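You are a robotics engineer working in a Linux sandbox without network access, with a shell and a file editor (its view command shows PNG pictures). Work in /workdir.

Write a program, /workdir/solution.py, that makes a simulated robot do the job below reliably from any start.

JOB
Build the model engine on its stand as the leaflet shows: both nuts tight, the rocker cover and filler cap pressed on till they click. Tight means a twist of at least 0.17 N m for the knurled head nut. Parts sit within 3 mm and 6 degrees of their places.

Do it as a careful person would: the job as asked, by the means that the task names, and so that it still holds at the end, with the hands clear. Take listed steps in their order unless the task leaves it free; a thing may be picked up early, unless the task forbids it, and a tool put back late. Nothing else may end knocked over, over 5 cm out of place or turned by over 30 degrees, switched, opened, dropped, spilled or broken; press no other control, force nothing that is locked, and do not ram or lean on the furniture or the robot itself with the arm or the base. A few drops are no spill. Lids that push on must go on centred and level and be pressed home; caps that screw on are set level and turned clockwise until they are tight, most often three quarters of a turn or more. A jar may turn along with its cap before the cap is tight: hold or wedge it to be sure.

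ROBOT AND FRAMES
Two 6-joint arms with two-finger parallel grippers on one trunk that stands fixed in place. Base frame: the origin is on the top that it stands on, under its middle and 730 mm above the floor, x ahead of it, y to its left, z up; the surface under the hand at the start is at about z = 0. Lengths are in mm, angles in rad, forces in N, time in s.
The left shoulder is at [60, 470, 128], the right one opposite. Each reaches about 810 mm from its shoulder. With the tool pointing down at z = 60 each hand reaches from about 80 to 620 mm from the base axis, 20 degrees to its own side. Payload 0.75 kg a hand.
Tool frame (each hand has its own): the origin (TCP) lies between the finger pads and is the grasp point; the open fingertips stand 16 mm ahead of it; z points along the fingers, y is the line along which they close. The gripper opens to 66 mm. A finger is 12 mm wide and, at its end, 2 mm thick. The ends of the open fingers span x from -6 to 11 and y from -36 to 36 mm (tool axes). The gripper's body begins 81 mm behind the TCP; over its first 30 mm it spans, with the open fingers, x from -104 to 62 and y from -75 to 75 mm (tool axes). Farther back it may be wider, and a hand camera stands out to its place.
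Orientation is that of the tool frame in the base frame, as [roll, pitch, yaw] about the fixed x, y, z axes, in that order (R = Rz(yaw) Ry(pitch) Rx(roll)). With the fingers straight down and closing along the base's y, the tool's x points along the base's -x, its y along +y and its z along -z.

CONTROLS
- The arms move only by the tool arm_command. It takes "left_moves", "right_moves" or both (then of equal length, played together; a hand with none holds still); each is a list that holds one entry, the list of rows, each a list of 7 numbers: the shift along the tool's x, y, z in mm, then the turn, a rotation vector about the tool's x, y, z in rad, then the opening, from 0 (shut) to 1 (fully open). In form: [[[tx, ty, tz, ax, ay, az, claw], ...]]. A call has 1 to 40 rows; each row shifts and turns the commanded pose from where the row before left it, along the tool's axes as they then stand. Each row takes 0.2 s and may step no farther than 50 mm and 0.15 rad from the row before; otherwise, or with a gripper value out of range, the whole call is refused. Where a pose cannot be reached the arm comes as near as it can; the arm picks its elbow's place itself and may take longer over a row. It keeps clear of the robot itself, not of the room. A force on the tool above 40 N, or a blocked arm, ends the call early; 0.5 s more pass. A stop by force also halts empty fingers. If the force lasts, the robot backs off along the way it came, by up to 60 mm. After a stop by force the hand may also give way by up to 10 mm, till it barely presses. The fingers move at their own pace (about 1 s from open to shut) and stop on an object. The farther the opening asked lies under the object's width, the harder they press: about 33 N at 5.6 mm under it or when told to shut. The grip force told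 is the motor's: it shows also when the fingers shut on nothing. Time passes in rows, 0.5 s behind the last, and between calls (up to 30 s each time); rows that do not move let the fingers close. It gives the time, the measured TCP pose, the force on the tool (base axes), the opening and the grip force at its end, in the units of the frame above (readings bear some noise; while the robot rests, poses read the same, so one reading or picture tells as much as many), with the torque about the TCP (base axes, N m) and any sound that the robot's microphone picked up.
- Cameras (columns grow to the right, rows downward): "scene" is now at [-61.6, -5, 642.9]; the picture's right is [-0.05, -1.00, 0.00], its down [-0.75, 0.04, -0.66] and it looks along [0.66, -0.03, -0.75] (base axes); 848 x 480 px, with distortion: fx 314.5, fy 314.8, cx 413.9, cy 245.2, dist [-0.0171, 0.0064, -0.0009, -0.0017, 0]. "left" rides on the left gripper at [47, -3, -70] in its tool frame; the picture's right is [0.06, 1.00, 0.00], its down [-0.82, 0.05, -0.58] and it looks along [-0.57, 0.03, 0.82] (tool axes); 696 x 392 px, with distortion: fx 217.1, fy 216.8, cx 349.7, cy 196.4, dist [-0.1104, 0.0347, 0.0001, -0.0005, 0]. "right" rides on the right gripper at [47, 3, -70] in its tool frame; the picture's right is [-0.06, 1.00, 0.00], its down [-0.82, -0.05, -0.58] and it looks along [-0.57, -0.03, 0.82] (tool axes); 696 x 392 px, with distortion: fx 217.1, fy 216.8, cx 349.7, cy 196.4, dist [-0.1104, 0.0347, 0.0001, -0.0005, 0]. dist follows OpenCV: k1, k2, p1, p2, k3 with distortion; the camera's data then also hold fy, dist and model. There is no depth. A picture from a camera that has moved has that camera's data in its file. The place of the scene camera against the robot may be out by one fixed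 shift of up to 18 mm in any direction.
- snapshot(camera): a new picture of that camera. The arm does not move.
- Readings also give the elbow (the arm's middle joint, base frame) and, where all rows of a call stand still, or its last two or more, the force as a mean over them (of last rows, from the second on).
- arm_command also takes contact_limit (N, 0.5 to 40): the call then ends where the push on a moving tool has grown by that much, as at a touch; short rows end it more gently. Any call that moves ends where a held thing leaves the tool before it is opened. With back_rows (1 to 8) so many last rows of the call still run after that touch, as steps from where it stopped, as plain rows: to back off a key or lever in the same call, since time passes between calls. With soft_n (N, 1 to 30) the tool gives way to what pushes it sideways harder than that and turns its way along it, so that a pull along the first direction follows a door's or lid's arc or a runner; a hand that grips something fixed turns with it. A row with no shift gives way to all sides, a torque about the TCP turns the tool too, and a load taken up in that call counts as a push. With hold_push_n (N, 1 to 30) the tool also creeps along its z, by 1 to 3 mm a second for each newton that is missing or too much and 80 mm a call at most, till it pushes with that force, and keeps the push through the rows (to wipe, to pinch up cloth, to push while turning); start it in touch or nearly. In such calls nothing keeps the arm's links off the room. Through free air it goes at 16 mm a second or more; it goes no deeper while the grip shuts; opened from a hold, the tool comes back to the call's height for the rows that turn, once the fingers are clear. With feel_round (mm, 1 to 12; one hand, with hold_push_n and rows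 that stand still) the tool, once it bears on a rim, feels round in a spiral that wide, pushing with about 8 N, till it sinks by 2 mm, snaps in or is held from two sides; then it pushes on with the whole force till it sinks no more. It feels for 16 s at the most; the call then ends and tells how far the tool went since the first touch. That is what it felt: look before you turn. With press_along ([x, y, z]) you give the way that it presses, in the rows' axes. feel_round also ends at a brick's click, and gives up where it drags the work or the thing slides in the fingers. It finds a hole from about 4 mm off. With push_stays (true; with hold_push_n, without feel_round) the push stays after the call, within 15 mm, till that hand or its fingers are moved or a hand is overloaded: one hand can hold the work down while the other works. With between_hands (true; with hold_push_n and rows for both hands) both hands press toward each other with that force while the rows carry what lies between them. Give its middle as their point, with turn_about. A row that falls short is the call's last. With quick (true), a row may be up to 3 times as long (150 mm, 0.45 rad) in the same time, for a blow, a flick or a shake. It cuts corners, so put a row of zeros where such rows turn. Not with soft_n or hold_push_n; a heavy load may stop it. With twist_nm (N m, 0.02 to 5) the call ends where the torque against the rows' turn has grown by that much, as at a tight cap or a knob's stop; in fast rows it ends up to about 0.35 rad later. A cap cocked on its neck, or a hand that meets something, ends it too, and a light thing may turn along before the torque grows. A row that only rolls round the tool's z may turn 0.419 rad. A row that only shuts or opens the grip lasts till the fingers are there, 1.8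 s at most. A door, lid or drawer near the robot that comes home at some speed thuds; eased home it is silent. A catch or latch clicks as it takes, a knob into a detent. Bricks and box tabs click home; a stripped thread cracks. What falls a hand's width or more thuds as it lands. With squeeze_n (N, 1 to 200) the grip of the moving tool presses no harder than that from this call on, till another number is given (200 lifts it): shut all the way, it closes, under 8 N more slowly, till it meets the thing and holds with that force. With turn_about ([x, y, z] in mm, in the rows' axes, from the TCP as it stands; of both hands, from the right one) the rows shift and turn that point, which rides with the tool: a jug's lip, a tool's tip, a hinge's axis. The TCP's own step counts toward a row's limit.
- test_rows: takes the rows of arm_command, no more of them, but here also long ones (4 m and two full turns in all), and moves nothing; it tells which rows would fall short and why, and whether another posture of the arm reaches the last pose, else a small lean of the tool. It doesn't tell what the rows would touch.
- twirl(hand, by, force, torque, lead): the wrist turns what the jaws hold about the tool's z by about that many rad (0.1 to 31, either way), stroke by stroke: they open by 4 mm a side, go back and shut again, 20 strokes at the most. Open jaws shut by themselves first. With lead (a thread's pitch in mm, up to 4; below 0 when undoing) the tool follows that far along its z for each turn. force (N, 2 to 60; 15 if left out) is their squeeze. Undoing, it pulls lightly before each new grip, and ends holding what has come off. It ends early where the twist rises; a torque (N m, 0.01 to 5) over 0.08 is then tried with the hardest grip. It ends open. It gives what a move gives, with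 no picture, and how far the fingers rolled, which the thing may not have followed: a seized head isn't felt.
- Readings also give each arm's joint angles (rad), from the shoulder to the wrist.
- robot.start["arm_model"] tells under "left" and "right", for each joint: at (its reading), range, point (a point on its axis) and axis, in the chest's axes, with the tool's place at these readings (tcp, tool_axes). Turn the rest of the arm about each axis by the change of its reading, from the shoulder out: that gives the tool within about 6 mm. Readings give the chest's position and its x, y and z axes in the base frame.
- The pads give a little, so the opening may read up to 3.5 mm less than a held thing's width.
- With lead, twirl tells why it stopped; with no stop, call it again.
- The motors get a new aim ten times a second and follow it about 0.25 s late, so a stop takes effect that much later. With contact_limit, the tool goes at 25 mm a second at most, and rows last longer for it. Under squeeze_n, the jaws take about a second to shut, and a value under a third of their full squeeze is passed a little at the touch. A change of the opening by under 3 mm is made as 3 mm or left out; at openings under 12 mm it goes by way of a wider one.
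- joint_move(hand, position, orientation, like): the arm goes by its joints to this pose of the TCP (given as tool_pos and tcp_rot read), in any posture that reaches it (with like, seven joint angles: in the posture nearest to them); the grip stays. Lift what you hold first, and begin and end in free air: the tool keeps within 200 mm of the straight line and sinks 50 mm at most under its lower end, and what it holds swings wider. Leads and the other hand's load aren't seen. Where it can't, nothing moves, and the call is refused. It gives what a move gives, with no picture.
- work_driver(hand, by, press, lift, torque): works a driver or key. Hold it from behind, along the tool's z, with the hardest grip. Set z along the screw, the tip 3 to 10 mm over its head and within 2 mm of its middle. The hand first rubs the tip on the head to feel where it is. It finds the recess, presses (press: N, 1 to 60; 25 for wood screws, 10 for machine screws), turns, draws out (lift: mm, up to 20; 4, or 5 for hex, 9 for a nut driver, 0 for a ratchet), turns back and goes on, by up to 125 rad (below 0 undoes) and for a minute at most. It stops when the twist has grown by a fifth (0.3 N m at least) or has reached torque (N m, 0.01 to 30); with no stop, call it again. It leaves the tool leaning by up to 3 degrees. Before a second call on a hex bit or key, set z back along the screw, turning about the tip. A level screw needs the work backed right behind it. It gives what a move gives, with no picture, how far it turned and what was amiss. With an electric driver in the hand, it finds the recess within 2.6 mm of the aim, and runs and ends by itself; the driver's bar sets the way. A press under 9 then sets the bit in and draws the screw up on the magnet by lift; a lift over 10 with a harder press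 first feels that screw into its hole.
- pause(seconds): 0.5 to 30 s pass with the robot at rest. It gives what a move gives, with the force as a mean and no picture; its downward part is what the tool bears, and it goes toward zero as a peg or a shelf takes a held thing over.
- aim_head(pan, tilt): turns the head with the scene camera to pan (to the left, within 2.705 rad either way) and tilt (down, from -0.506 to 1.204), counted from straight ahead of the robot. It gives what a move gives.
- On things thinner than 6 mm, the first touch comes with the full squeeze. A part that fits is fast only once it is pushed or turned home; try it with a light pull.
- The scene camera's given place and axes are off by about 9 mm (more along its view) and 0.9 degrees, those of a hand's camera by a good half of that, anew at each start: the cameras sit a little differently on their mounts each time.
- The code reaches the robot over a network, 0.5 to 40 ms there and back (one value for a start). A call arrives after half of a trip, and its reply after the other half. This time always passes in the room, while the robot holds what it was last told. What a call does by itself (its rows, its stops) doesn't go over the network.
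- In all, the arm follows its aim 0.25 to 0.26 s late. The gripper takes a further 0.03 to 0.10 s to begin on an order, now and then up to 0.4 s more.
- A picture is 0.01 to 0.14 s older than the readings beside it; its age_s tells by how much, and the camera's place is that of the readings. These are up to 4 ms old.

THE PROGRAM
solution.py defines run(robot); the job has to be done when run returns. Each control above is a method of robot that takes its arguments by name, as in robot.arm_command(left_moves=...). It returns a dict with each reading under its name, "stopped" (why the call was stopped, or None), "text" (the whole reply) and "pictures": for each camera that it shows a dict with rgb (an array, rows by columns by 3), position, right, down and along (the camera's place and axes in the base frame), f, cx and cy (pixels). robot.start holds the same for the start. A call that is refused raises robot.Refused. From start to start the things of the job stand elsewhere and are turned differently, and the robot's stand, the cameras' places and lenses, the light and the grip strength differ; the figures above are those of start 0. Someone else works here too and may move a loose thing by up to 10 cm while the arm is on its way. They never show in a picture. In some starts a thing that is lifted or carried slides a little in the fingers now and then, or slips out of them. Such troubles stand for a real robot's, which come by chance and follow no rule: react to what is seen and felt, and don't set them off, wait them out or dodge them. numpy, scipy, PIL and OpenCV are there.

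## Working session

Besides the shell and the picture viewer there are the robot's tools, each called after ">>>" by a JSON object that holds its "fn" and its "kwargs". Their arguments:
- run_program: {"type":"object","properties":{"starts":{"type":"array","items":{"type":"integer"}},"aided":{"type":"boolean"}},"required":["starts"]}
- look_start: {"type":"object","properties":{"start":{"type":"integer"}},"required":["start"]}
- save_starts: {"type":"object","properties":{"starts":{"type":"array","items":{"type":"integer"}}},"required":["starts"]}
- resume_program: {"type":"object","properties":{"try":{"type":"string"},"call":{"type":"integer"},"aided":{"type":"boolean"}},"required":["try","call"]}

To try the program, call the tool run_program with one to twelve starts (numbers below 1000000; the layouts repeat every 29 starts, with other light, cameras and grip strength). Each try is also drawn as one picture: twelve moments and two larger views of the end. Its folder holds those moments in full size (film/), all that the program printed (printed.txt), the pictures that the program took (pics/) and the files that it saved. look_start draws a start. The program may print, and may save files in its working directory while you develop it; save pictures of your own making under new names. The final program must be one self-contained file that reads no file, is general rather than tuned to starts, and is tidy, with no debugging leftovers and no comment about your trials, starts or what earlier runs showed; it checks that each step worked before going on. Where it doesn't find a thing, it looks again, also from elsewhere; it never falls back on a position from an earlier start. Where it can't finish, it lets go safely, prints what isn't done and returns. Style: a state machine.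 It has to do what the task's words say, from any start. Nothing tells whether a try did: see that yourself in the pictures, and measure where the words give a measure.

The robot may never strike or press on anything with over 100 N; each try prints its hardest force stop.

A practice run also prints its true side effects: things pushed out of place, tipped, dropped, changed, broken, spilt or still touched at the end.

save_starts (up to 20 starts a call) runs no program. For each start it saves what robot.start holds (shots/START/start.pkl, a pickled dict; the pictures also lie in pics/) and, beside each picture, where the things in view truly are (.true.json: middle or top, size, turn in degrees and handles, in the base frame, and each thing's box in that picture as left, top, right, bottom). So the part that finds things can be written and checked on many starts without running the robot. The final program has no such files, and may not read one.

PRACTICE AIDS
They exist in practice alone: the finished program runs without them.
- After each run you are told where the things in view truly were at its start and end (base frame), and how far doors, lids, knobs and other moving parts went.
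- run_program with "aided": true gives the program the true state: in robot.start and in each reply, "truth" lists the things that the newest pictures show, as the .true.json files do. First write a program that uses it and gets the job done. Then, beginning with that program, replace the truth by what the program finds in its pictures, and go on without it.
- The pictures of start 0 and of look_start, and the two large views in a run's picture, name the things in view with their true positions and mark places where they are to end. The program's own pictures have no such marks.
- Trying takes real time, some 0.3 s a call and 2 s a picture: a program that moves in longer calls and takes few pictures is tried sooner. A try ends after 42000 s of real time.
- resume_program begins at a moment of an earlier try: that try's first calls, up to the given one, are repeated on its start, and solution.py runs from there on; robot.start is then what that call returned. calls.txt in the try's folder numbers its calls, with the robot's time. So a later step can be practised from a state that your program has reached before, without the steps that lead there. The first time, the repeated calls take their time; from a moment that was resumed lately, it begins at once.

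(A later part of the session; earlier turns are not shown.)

View /tmp/a.png

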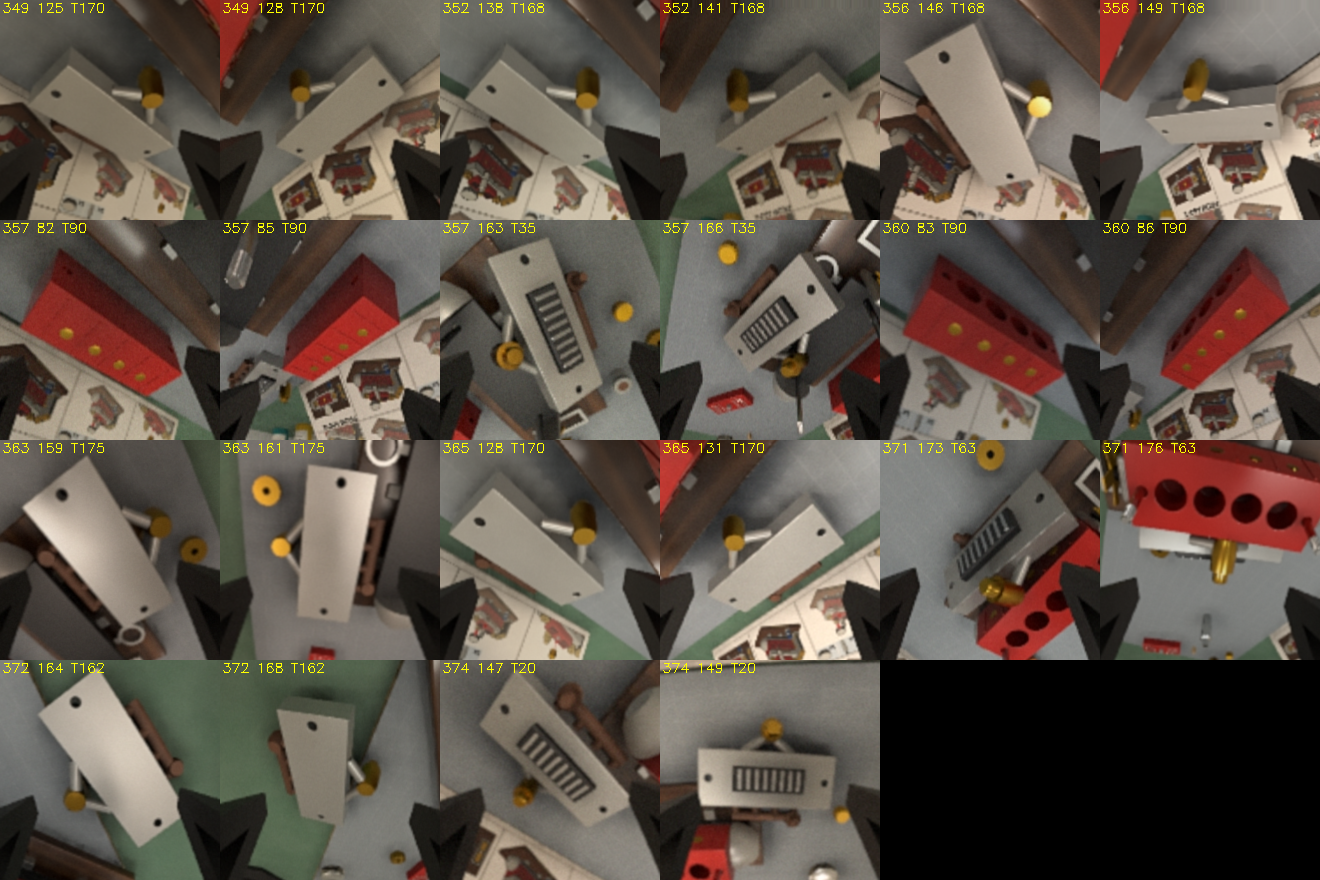

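```bash
cd /workdir && OMP_NUM_THREADS=1 python3 dev/fell.py radiator "rocker cover"
```

```text
(no output)
```

View /tmp/a.png

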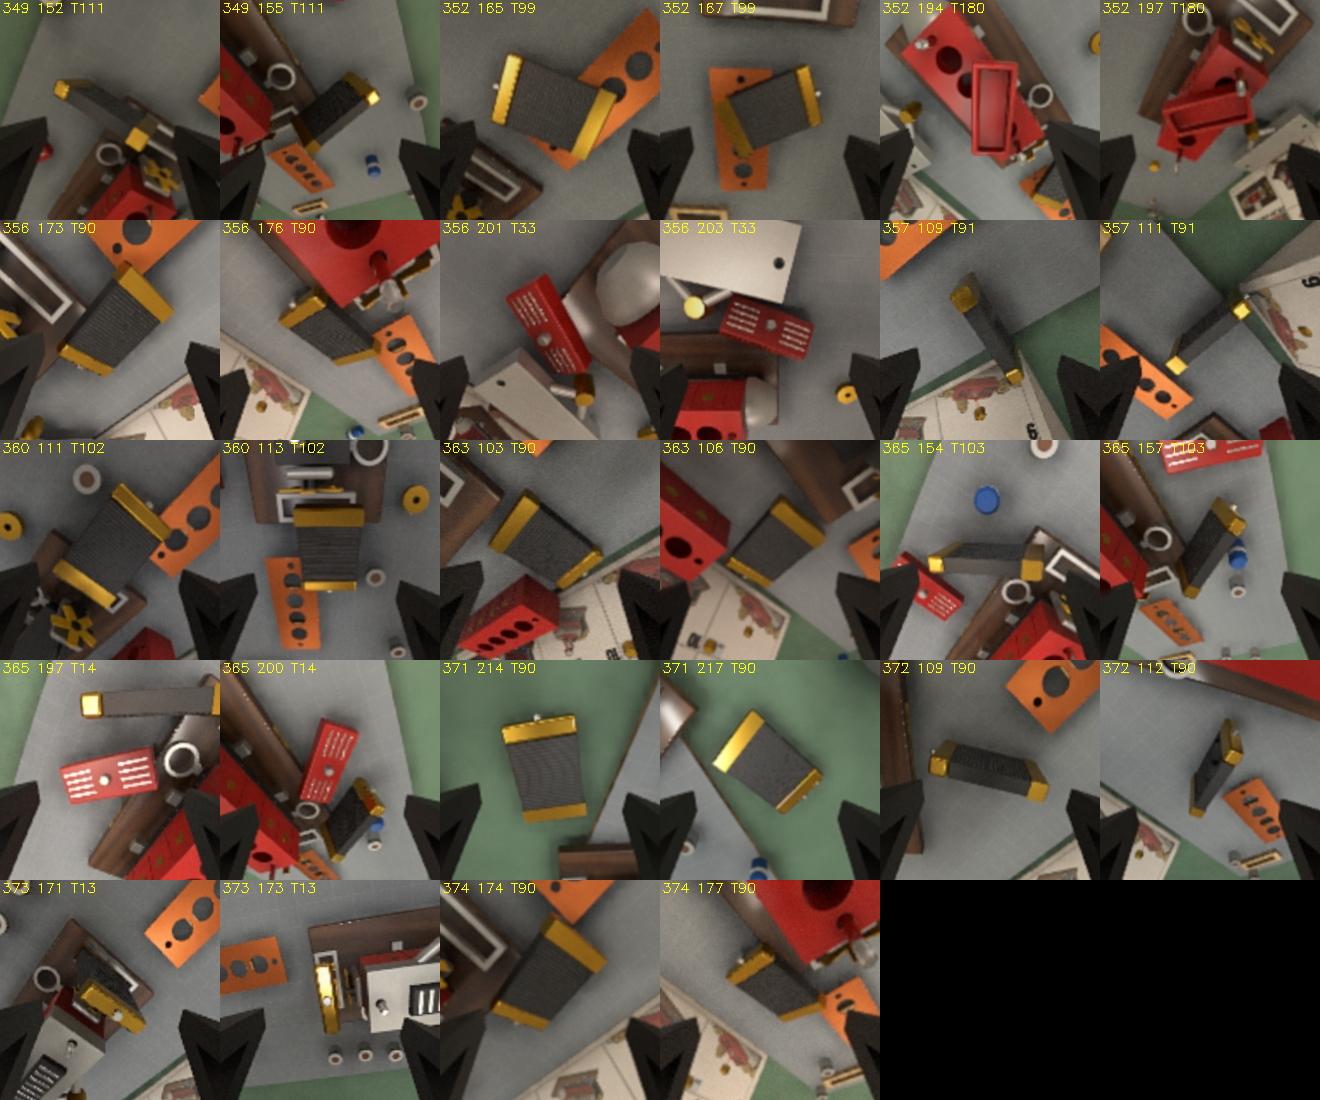

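```bash
cd /workdir && cmp solution.py sol_054.py && echo same && wc -l solution.py src/*.py && diff -rq src src_054; ls
```

```text
same
  2855 solution.py
   107 src/a_geometry.py
   128 src/b_shape.py
   404 src/c_kit.py
    51 src/d_linkage.py
   166 src/e_belief.py
   189 src/f_picture.py
   212 src/g_arm.py
   162 src/h_world.py
   245 src/i_finding.py
   371 src/j_plan.py
   195 src/k_scout.py
   439 src/l_handling.py
   188 src/m_job.py
  5712 total
Files src/__pycache__/j_plan.cpython-313.pyc and src_054/__pycache__/j_plan.cpython-313.pyc differ
Files src/__pycache__/l_handling.cpython-313.pyc and src_054/__pycache__/l_handling.cpython-313.pyc differ
dev
pics
runs
shots
sol_054.py
solution.py
solution_043.py.bak
src
src_023
src_041
src_043
src_050
src_051
src_054
start0
```

```bash
cd /workdir && cat src/m_job.py
```

```text
from l_handling import *
# ----------------------------------------------------------------------------
# The job, as a state machine: each state does one thing and names the next
# ----------------------------------------------------------------------------


class Job:
    MOST_SETBACKS, MOST_MOVES, MOST_PLACES, MOST_STROKES = 5, 10, 45, 16

    def __init__(self, robot):
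        self.robot, self.world = robot, World(robot)
        self.scout = Scout(self.world)
        self.steps = [(kind, seat) for kind in KINDS for seat in kind.seats]
        self.handling, self.trouble = None, ''
        self.setbacks = self.moves = self.drags = self.strokes = 0

    def run(self, state):
        while state:
            try:
                state = state()
            except (Setback, Stopped, self.robot.Refused) as trouble:
                print('Setback:', trouble)
                self.trouble, self.setbacks = str(trouble), self.setbacks + 1
                if state == self.finish:
                    break
                state = self.recover if self.setbacks <= self.MOST_SETBACKS else self.finish
        if self.steps:
            print(f'Given up ({self.trouble}). Not done:', ', '.join(kind.name for kind, _ in self.steps))
        else:
            print('The engine is built.')

    def give_up(self, trouble):
        self.trouble = trouble
        return self.finish

    def survey(self):
        for arm in self.world.arms:
            arm.take_aim(arm.linkage.angles(PARKED[arm.side]))
        for pan in (0.0, 0.25, -0.25):
            self.scout.survey(pan)
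            if self.world.stand.found and self.world.named('radiator').found:
                break
        return self.calibrate if self.world.stand.found else self.give_up('the stand was not found')

    def calibrate(self):
        for arm in self.world.arms:
            if not arm.calibrated:
                park(self.world, arm)
                if self.scout.calibrate(arm) < 4:
                    raise Setback(f'the {arm.side} camera did not see the parts')
                arm.calibrated = True
        return self.search

    def search(self):
        if self.scout.missing(large=True):
            park(self.world)
            self.scout.survey(0.15 * (self.setbacks % 3 - 1))
        if not self.world.stand.found:
            raise Setback('the stand was not found')
        self.scout.search(self.MOST_PLACES)
        if not self.loose_parts():
            raise Setback(f'no {self.steps[0][0].name} was found')
        return self.choose

    def loose_parts(self):
        return [part for part in self.world.present() if part.kind is self.steps[0][0] and not part.mounted]

    def choose(self):
        if not self.steps:
            return self.finish
        world, (kind, seat), self.handling = self.world, self.steps[0], None
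        if not self.loose_parts() or not world.stand.found:
            return self.search
        self.moves += 1
        if self.moves > self.MOST_MOVES:
            return self.give_up(f'the {kind.name} could not be brought to its place')
        move = StandPlanner(world).next_move(0.8 + 0.1 * self.drags) if kind is KINDS[0] else Move()
        if not move.arm:
            place = world.named(kind.host).world @ pose(seat)
            for part in sorted(self.loose_parts(), key=lambda part: (round(tilt_of(part.world)), part.middle[0])):
                move = Planner(world, part, place).next_move()
                if move.arm:
                    break
            else:
                for part in self.loose_parts():
                    part.found = False
                raise Setback(f'the {kind.name} is out of reach')
        self.handling, self.strokes = Handling(world, move, seat), 0
        return self.pick

    def pick(self):
        handling = self.handling
        if not handling.reach():
            return self.choose if handling.part.found else self.search
        handling.take()
        if handling.kind is STAND:
            return self.drag
        return self.insert if handling.move.mounts else self.set_down

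    def drag(self):
        self.drags += 1
        self.handling.drag()
        return self.choose

    def set_down(self):
        self.handling.set_down()
        return self.choose if self.handling.part.found else self.search

    def insert(self):
        self.handling.carry()
        self.handling.insert()
        return self.fasten()

    def fasten(self):
        return {'piston': self.push, 'nut': self.screw}.get(self.handling.kind.name, self.check)

    def push(self):
        if not self.handling.push_piston():
            raise Setback('the piston stuck in its bore')
        return self.check

    def screw(self):
        self.strokes += 1
        if self.strokes == 1:
            self.handling.face_nut()
        if self.strokes > self.MOST_STROKES:
            return self.give_up('the nut did not get tight')
        return self.tighten if self.handling.stroke(slowly=self.strokes > 5) or self.strokes > 9 else self.screw

    def tighten(self):
        return self.check if self.handling.tighten() else self.screw

    def check(self):
        """Sees that the part sits in its place; one that went home but does not show is sought on the table."""
        handling, part = self.handling, self.handling.part
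        part.found = seen = handling.look_at_seat()
        if not seen:
            self.scout.search(5)
            if not part.mounted:
                raise Setback(f'the {part.name} fell off its seat')
        part.found = True
        if (seen and not handling.in_place()) or (part.kind.clicks and not handling.clicked):
            part.hand_to(GROUND)
            part.mounted = False
            raise Setback(f'the {part.name} is not home')
        if not seen:
            print(f'The {part.name} was felt to go home and is not on the table, but does not show on its seat.')
        self.steps.pop(0)
        self.handling, self.setbacks, self.moves = None, 0, 0
        return self.choose

    def recover(self):
        """Frees the hands after a setback, and takes the job up again where it stands."""
        if not all(arm.calibrated for arm in self.world.arms):
            return self.calibrate if self.world.stand.found else self.survey
        handling = self.handling
        if handling is None:
            return self.search
        arm, part = handling.arm, handling.part
        arm.read(self.robot.pause(seconds=1.0))
        if part.held and part.kind is not STAND and arm.width > part.kind.width - 7:
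            handling.get_clear()
            if part.kind.ways == ROUND or (self.setbacks % 2 == 0 and not part.kind.has_holder):
                handling.turn_back()
            return self.insert if handling.move.mounts else self.set_down
        arm.jaws(max(arm.opening, part.kind.width + 8))
        if part.held:
            handling.write_off()
        if part.mounted:
            return self.fasten()
        handling.rise(30)
        return self.choose if part.found else self.search

    def finish(self):
        """Puts down what is still in a hand, and takes the hands clear."""
        handling = self.handling
        if handling and handling.part.held and handling.kind is STAND:
            handling.release(GROUND, WIDEST)
        elif handling and handling.part.held:
            handling.turn_back()
            handling.set_down()
        if self.world.board.found:
            park(self.world)


def run(robot):
    job = Job(robot)
    job.run(job.survey)
```

```bash
cd /workdir && cat src/c_kit.py
```

```text
from b_shape import *
# ----------------------------------------------------------------------------
# The kit. Each part's origin is the middle of its underside; the stand's lies
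# under the middle of the engine, with x away from the radiator.
# ----------------------------------------------------------------------------

BOARD_TOP, RISERS, FEET = 9.0, 8.5, 4.0
BOARD_HALF = np.array([160.0, 380.0])
STUDS, STUD_TIP = (-56.0, 56.0), 10.5  # the place of each, and the length of its thinner end
BORES = {-37.5: 17.0, -12.5: 10.0, 12.5: 10.0, 37.5: 17.0}  # the place of each, and the height of its floor
PLATE = (-65, 65, -26, 26)
BASE_TOP, DECK_TOP, BLOCK_TOP, GASKET_TOP, HEAD_TOP, STUD_TOP = 16.0, 44.0, 86.0, 87.5, 107.5, 121.0


def board_shape():
    s = Shape()
    s.rectangle(-160, 160, -380, 380, BOARD_TOP, (50, 110), NOT_GREEN)
    return s


def fixtures_shape():
    """What is fixed to the board: the radiator's holder, the gasket's risers and a peg."""
    s = Shape()
    s.box(52, 128, 314, 346, 0, 21)
    for y in (187, 237):
        s.box(12, 48, y - 4, y + 4, 0, BOARD_TOP + RISERS)
    s.drum(44, -329, 7, 0, 23)
    return s


def leaflet_shape():
    """The card that leans back from its foot behind the board."""
    s = Shape()
    top = np.array([161.0, 0.0, 256.0])
    corners = [216 * Y, -216 * Y, top - 216 * Y, top + 216 * Y]
    for i in range(4):
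        s.line(corners[i], corners[(i + 1) % 4], 40, LIGHT)
    for step in range(24):
        s.box(top[0] * step / 24, top[0], -216, 216, 0, top[2] * (step + 1) / 24)
    return s


def robot_shape():
    """The feet of the arms and of the camera's mast, in the base frame."""
    s = Shape()
    for y in (-465, 470):
        s.drum(40, y, 122, 0, 25)
        s.drum(50, y, 75, 0, 170)
    s.drum(0, 0, 55, 0, 30)
    s.drum(-5, 0, 42, 0, 250)
    return s


def stand_shape():
    s = Shape()
    base = (-111.8, 95.8, -57.7, 57.7)
    s.box(*base, FEET, BASE_TOP)
    s.rectangle(*base, BASE_TOP, (40, 22), RED, 'far', 1.5)
    s.rectangle(*base, FEET, (40, 22), DARK, 'foot', 1.5)
    s.box(-109, -85, -33, 33, BASE_TOP, 26.2)
    s.rectangle(-109, -85, -33, 33, 26.2, (8, 22), LIGHT)
    s.rectangle(-104.4, -89.6, -28.3, 28.3, 26.2, (6, 20), DARK)
    s.drum(-52, -42, 13.6, BASE_TOP, 26.4)
    s.circle(-52, -42, 26.4, 13.6, 28, LIGHT)
    s.circle(-52, -42, 26.4, 10.0, 24, DARK)
    s.box(-66, 66, -26, 26, 40, DECK_TOP)
    s.box(-58, 58, -21, 21, BASE_TOP, DECK_TOP)
    for side in (-1, 1):
        s.line((-60, 25.8 * side, DECK_TOP), (60, 25.8 * side, DECK_TOP), 16, ANY)
        for x in (-22, 40):
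            s.rectangle(x - 5.7, x + 5.7, *sorted((31.6 * side, 18 * side)), 25.6, (4, 5), LIGHT)
    for x in STUDS:
        s.drum(x, 0, 2.8, DECK_TOP, STUD_TOP)
        s.rod(x, 0, DECK_TOP, 120, 2.75, 20, ANY)
    s.box(66, 78, -27, 27, 18, 72)
    s.box(78, 92, -21, 21, 24, 66)
    s.box(-72, -66, -16, 16, 24, 82)
    s.box(-82, -77, -23, 23, 42, 86)
    return s


def block_shape():
    s = Shape()
    s.box(*PLATE, 0, 42)
    s.rectangle(*PLATE, 42, (36, 16), RED)
    s.rectangle(*PLATE, 0.2, (30, 14), RED, 'foot')
    s.uprights(*PLATE, 0, 42, 12, RED)
    for x in BORES:
        s.circle(x, 0, 42, 10.3, 24, DARK)
    for x in STUDS:
        s.circle(x, 0, 42, 3.5, 12, DARK)
    s.patch(lattice((-50, -25, 0, 25, 50), (-19, 19), [42]), Z, SCARLET)
    for side in (-1, 1):
        s.patch(lattice((-50, -25, 0, 25, 50), [26 * side], (8, 34)), side * Y, SCARLET)
    return s


def gasket_shape():
    s = Shape()
    s.box(*PLATE, -0.5, 1.5)
    s.rectangle(*PLATE, 1.5, (36, 16), RED, 'far')
    s.rectangle(*PLATE, 0.5, (36, 16), RED, 'foot')
    for x in BORES:
        s.circle(x, 0, 1.5, 10.25, 24, ANY)
    for x in STUDS:
        s.circle(x, 0, 1.5, 3.45, 12, ANY)
    s.patch(lattice((-50, -25, 0, 25, 50), (-19, 19), [1.5]), Z, COPPER)
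    return s


def head_shape():
    s = Shape()
    s.box(*PLATE, 0, 20)
    s.rectangle(*PLATE, 20, (36, 16), LIGHT)
    s.uprights(*PLATE, 0, 20, 5, ANY)
    s.rectangle(*PLATE, 0, (20, 10), ANY, 'foot')
    for x in STUDS:
        s.circle(x, 0, 20, 3.55, 14, DARK)
    rail = (-33.4, 33.4, -11.4, 11.4)
    s.box(*rail, 19, 27)
    s.rectangle(*rail, 27, (24, 10), DARK, 'far')
    s.rectangle(*rail, 20, (24, 10), DARK, 'foot')
    s.drum(0, 44, 9.4, 8, 28)
    s.drum(0, 44, 5.3, 27, 38)
    s.rod(0, 44, 13, 28, 9.4, 8, YELLOW)
    s.rod(0, 44, 29, 38, 5.3, 4, YELLOW)
    s.circle(0, 44, 28, 9.4, 18, YELLOW, 'far')
    s.circle(0, 44, 38, 5.3, 16, ANY)
    s.box(-24, 24, 26, 40, 8, 15)
    s.drum(28, -38.5, 7.7, 3, 15.5)
    s.drum(28, -38.5, 4, 14, 27)
    s.rod(28, -38.5, 3, 15.5, 7.7, 5, RED)
    s.circle(28, -38.5, 15.5, 7.7, 18, RED, 'far')
    s.circle(28, -38.5, 27, 4, 14, ANY)
    s.box(-31, 31, -43, -26, 4, 12)
    s.patch(lattice((-45, 0, 45), (-19, 19), [20]), Z, GREY)
    s.patch((0, 44, 28) + 7 * ring(6), Z, BRASS)
    return s


def cover_shape():
    s = Shape()
    body = (-39, 39, -17, 17)
    s.box(*body, 0, 17)
    s.rectangle(*body, 17, (30, 14), RED, 'far', 1.5)
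    s.rectangle(*body, 0, (30, 14), RED, 'foot', 1.5)
    s.uprights(*body, 1, 16, 5, RED, 1.5)
    s.drum(0, 0, 4.3, 16, 23)
    s.circle(0, 0, 22.6, 4.3, 16, ANY, 'far')
    s.circle(0, 0, 17, 4.3, 16, ANY, 'band')
    s.rod(0, 0, 17, 22.6, 4.3, 3, ANY)
    s.patch(lattice((-36, -8, 8, 36), (-14, 14), [17]), Z, SCARLET)
    return s


def radiator_shape():
    s = Shape()
    tank, core = (-6.7, 6.7, -28, 28), (-6.1, 6.1, -27.1, 27.1)
    s.box(*tank, 73.5, 86.5)
    s.drum(0, 0, 4, 85, 90)
    s.rectangle(*tank, 86.5, (6, 22), YELLOW, 'far', 2)
    s.rectangle(*tank, 73.5, (6, 22), YELLOW, 'foot', 2)
    s.uprights(*tank, 74.5, 85.5, 4, YELLOW, 2)
    s.box(*core, 0, 75)
    s.uprights(*core, 13, 73.5, 16, ANY)
    s.rectangle(*core, 12, (4, 16), BLUE, 'foot')
    s.box(*tank, 1, 11)
    s.rectangle(*tank, 0, (4, 16), YELLOW, 'foot', 2)
    s.patch(lattice([0], (-22, -11, 11, 22), [86.5]), Z, BRASS)
    return s


def piston_shape():
    s = Shape()
    s.drum(0, 0, 10, 0, 23.6)
    s.circle(0, 0, 23.4, 5.46, 24, DARK)
    s.circle(0, 0, 24, 9.9, 28, ANY, 'far', 1.0)
    s.circle(0, 0, 21.4, 9.9, 24, LIGHT, 'band')
    s.rod(0, 0, 1, 23, 9.7, 6, ANY)
    s.circle(0, 0, 0, 9.9, 16, ANY, 'foot', 1.0)
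    s.circle(0, 0, 0, 9.1, 32, LIGHT, 'under')
    s.circle(0, 0, 15.8, 9.9, 16, DARK, 'band')
    s.patch(24 * Z + 2.5 * ring(8), Z, BROWN)
    s.sleeve((5, 12), 10, GREY)
    return s


def crown_shape():
    """All that shows of a piston in its bore."""
    s = Shape()
    s.drum(0, 0, 10, 0, 23.6)
    s.circle(0, 0, 23.4, 5.46, 24, DARK)
    return s


def lying_piston_shape():
    """Polished faces that stand upright mirror the table, so a fallen part shows other edges."""
    s = Shape()
    s.drum(0, 0, 9, 0, 23.6)
    s.rod(0, 0, 0, 16, 9.6, 10, LIGHT)
    for z, count, ink in ((0.5, 32, LIGHT), (16.2, 20, DARK), (21.5, 20, LIGHT)):
        s.circle(0, 0, z, 9.5, count, ink, 'band')
    s.circle(0, 0, 23.5, 9.5, 32, DARK, 'end')
    s.circle(0, 0, 24.1, 5.46, 24, DARK)
    s.sleeve((5, 12), 10, GREY)
    s.ribs = np.arange(15.5, 21.5, 0.5)
    return s


def filter_shape():
    s = Shape()
    s.drum(0, 0, 9.8, 0, 31)
    s.drum(0, 0, 7, 29, 34)
    s.circle(0, 0, 33.7, 9.6, 28, BLUE, 'far', 3.5)
    s.rod(0, 0, 1, 18, 9.6, 8, BLUE)
    s.rod(0, 0, 24.3, 30, 9.6, 4, BLUE)
    s.circle(0, 0, 24.3, 9.7, 24, DARK, 'band')
    s.circle(0, 0, 18.1, 10, 24, LIGHT, 'band')
    s.circle(0, 0, 0.3, 9.6, 24, BLUE, 'foot', 1.0)
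    s.patch(34 * Z + 3 * ring(4), Z, NAVY)
    s.sleeve((4, 13, 28), 9.7, NAVY)
    return s


def nut_shape():
    s = Shape()
    s.drum(0, 0, 11.4, 4, 14)
    s.drum(0, 0, 6.5, 0, 6)
    s.circle(0, 0, 14, 11.4, 32, YELLOW, 'far', 0.5)
    s.circle(0, 0, 14, 3.07, 16, DARK)
    s.rod(0, 0, 5, 13, 11.45, 4, YELLOW)
    s.circle(0, 0, 4.1, 11.4, 28, YELLOW, 'foot', 0.5)
    s.circle(0, 0, 0, 3.0, 16, DARK, 'under')
    s.circle(0, 0, 0, 6.5, 16, ANY, 'band')
    s.patch(14 * Z + 8 * ring(6), Z, BRASS)
    s.patch(4 * Z + 9 * ring(6), -Z, BRASS)
    s.sleeve([9], 11.3, BRASS)
    return s


def cap_shape():
    s = Shape()
    s.drum(0, 0, 8.4, 0, 13.5)
    s.circle(0, 0, 14, 8.2, 28, YELLOW, 'far', 1.5)
    s.rod(0, 0, 2, 12, 8.3, 6, YELLOW)
    s.circle(0, 0, 1.2, 8.3, 28, YELLOW, 'foot', 0.5)
    s.circle(0, 0, 0, 4.3, 16, DARK, 'under')
    s.patch(14 * Z + np.vstack([0 * ring(4), 4 * ring(4)]), Z, BRASS)
    s.sleeve([7], 8.3, BRASS)
    return s


def stack_shape():
    s = Shape()
    s.drum(0, 0, 7.5, 0, 22)
    s.drum(0, 0, 9, 20, 45)
    s.drum(0, 0, 5.5, 43, 60)
    s.circle(0, 0, 60, 4.1, 18, DARK)
    s.circle(0, 0, 60, 5.55, 18, ANY, 'far')
    s.rod(0, 0, 50, 60, 5.55, 4, ANY)
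    s.rod(0, 0, 21, 45, 8.9, 10, ANY)
    s.circle(0, 0, 45, 9, 24, ANY)
    s.rod(0, 0, 0, 16, 7.45, 6, ANY)
    s.circle(0, 0, 0, 7.45, 14, ANY, 'foot')
    s.sleeve((8, 28, 38, 55), 5.5, GREY)
    return s


def lying_stack_shape():
    s = Shape()
    s.drum(0, 0, 5, 0, 60)
    for low, high, r in ((0, 16, 6.7), (21, 45, 7.7), (50, 60, 4.8)):
        s.rod(0, 0, low, high, r, (high - low) // 2, LIGHT)
    s.circle(0, 0, 0, 7, 20, LIGHT, 'band')
    s.circle(0, 0, 60, 5, 20, DARK, 'end')
    s.circle(0, 0, 60, 4.1, 18, DARK)
    s.sleeve((8, 28, 38, 55), 5.5, GREY)
    s.ribs = np.r_[16:21:0.5, 45:50:0.5]
    return s


def cleaner_shape():
    s = Shape()
    s.drum(0, 0, 20.2, 0, 15)
    s.drum(0, 0, 12, 13, 17)
    s.circle(0, 0, 14.7, 21, 48, ANY, 'far', 1.0)
    s.circle(0, 0, 13.4, 21, 48, LIGHT, 'band')
    s.circle(0, 0, 0, 20.2, 36, DARK, 'foot')
    s.rod(0, 0, 0, 12, 20.2, 4, DARK)
    s.patch(16 * Z + 15 * ring(10), Z, GREY)
    s.sleeve([6], 20, GREY)
    return s


TIP, WIDEST = 16.5, 66.0
FINGER_TIP = np.array([[8.5, 0.3, 17.1], [-1.5, 0.0, 16.2]])
FINGER_ROOT = np.array([[18.6, 25.5, -36.5], [-25.4, 6.7, -49.2]])
FINGER_WINDOW = np.array([[5.3, 4.9, -20.9], [9.5, 6.9, -43.0], [21.8, 7.2, -55.8], [2.8, 6.9, -55.9]])


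def fingers_shape(width):
    """The outlines of both fingers in the tool frame, as their own camera sees them."""
    s = Shape()
    for a, b, count in ((FINGER_ROOT[0], FINGER_TIP[0], 24), (*FINGER_TIP, 6), (FINGER_TIP[1], FINGER_ROOT[1], 24),
                        (*FINGER_WINDOW[:2], 8), (*FINGER_WINDOW[2:], 8)):
        a, b = a + Y * width / 2, b + Y * width / 2
        s.line(a, b, count, DARK)
        s.line(b * (1, -1, 1), a * (1, -1, 1), count, DARK)
    return s


def finger_points(width, side, back=0.0):
    """Points over one finger, which widens and thickens from its tip; back widens it away from the camera."""
    depth, across, through = lattice(np.r_[0:20:4, 20:64:7, 95], np.linspace(0, 1, 5), np.linspace(0, 1, 3)).T
    low, high = np.maximum(-1.5 - back - 0.365 * depth, -27), np.interp(depth, (0, 53, 66), (8.5, 18.6, 28))
    inner, outer = 0.1 * depth, np.interp(depth, (0, 54), (2, 26))
    return np.c_[low + (high - low) * across, side * (width / 2 + inner + (outer - inner) * through), TIP - depth]


def palm_shape():
    """The gripper behind its fingers: rail, camera, bracket and wrist."""
    s = Shape()
    s.box(-38, 30, -77, 77, -102, -78)
    s.box(30, 62, -13, 13, -90, -66)
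    s.box(-106, -38, -24, 24, -138, -95)
    s.box(-36, 36, -36, 36, -225, -102)
    return s


@cache
def hand_points(width):
    return np.vstack([finger_points(width, -1, 3), finger_points(width, 1, 3), palm_shape().filling(14)])


@dataclass(eq=False)
class Kind:
    """What there is to know of one sort of part."""
    name: str
    shape: Shape
    height: float
    ways: int               # in how many turns about z it looks the same
    width: float = 0        # between the fingers
    pinch: float = 0        # the height at which they take it
    lowest: float = 0       # how far down its side their tips may reach
    host: str = ''          # what it goes onto
    seats: tuple = ()       # its places there
    depth: float = 0        # how far it slides in
    rest: float = 0         # how far over its seat it is let go
    force: float = 0        # how hard it may be pushed to make it start
    clicks: bool = False
    squeeze: float = 200
    lying: Shape = None
    sunk: Shape = None

    @cached_property
    def size(self):
        return length(self.shape.corners[:, :2]).max()

    @property
    def spans_studs(self):
        return self.size > STUDS[1]

    @property
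    def has_holder(self):
        return self.name in ('gasket', 'radiator')

    def shape_at(self, world):
        return self.lying if self.lying and abs(world[2, 2]) < 0.7 else self.shape

    @cached_property
    def alike(self):
        return [spin(2 * np.pi * i / self.ways) for i in range(self.ways)]

    def most_like(self, world, model):
        """Of the poses that look the same as a given one, the nearest to a model."""
        if self.ways == ROUND:
            return pose(world[:3, 3], rot(swing(model[:3, 2], world[:3, 2])) @ model[:3, :3])
        return max((world @ turn for turn in self.alike), key=lambda m: m[:3, 0] @ model[:3, 0])


def on_studs(height, xs=(0,)):
    return dict(host='stand', seats=tuple((x, 0, height) for x in xs), depth=STUD_TOP - height)


ROUND = 24
KINDS = [  # in the order of the leaflet
    Kind('radiator', radiator_shape(), 90, 2, 56, 79, 74, 'stand', ((-97, 0, BASE_TOP),), 10.3, force=10),
    Kind('oil filter', filter_shape(), 34, ROUND, 20, 25, 20, 'stand', ((-52, -42, BASE_TOP),), 10.6, force=20),
    Kind('block', block_shape(), 42, 2, 52, 31, 21, **on_studs(DECK_TOP)),
    Kind('piston', piston_shape(), 24, ROUND, 20, 16, 11, 'block', tuple((x, 0, 17) for x in BORES), 25, rest=15,
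         force=20, lying=lying_piston_shape(), sunk=crown_shape()),
    Kind('gasket', gasket_shape(), 1.5, 2, 52, 0.7, -7.5, **on_studs(BLOCK_TOP), rest=12, squeeze=12),
    Kind('head', head_shape(), 27, 1, 23, 24, 20, **on_studs(GASKET_TOP), squeeze=22),
    Kind('nut', nut_shape(), 14, ROUND, 23, 9, 3, **on_studs(HEAD_TOP, STUDS), rest=6.3),
    Kind('rocker cover', cover_shape(), 17, 2, 34, 9, 3, 'head', ((0, 0, 20),), 7, force=20, clicks=True),
    Kind('filler cap', cap_shape(), 14, ROUND, 17, 7, 3, 'rocker cover', ((0, 0, 17),), 6, force=20, clicks=True),
    Kind('exhaust stack', stack_shape(), 60, ROUND, 18, 33, 25, 'head', ((28, -38.5, 15.5),), 11.5,
         force=20, lying=lying_stack_shape()),
    Kind('air cleaner', cleaner_shape(), 18, ROUND, 41, 8, 3, 'head', ((0, 44, 28),), 10, force=20),
]
STAND = Kind('stand', stand_shape(), 60, 1, 52, 42, 36)
BOARD = Kind('board', board_shape(), BOARD_TOP, 2)
LEAFLET = Kind('leaflet', leaflet_shape(), 256, 1)
PALM, FIXTURES, ROBOT = palm_shape(), fixtures_shape(), robot_shape()
```

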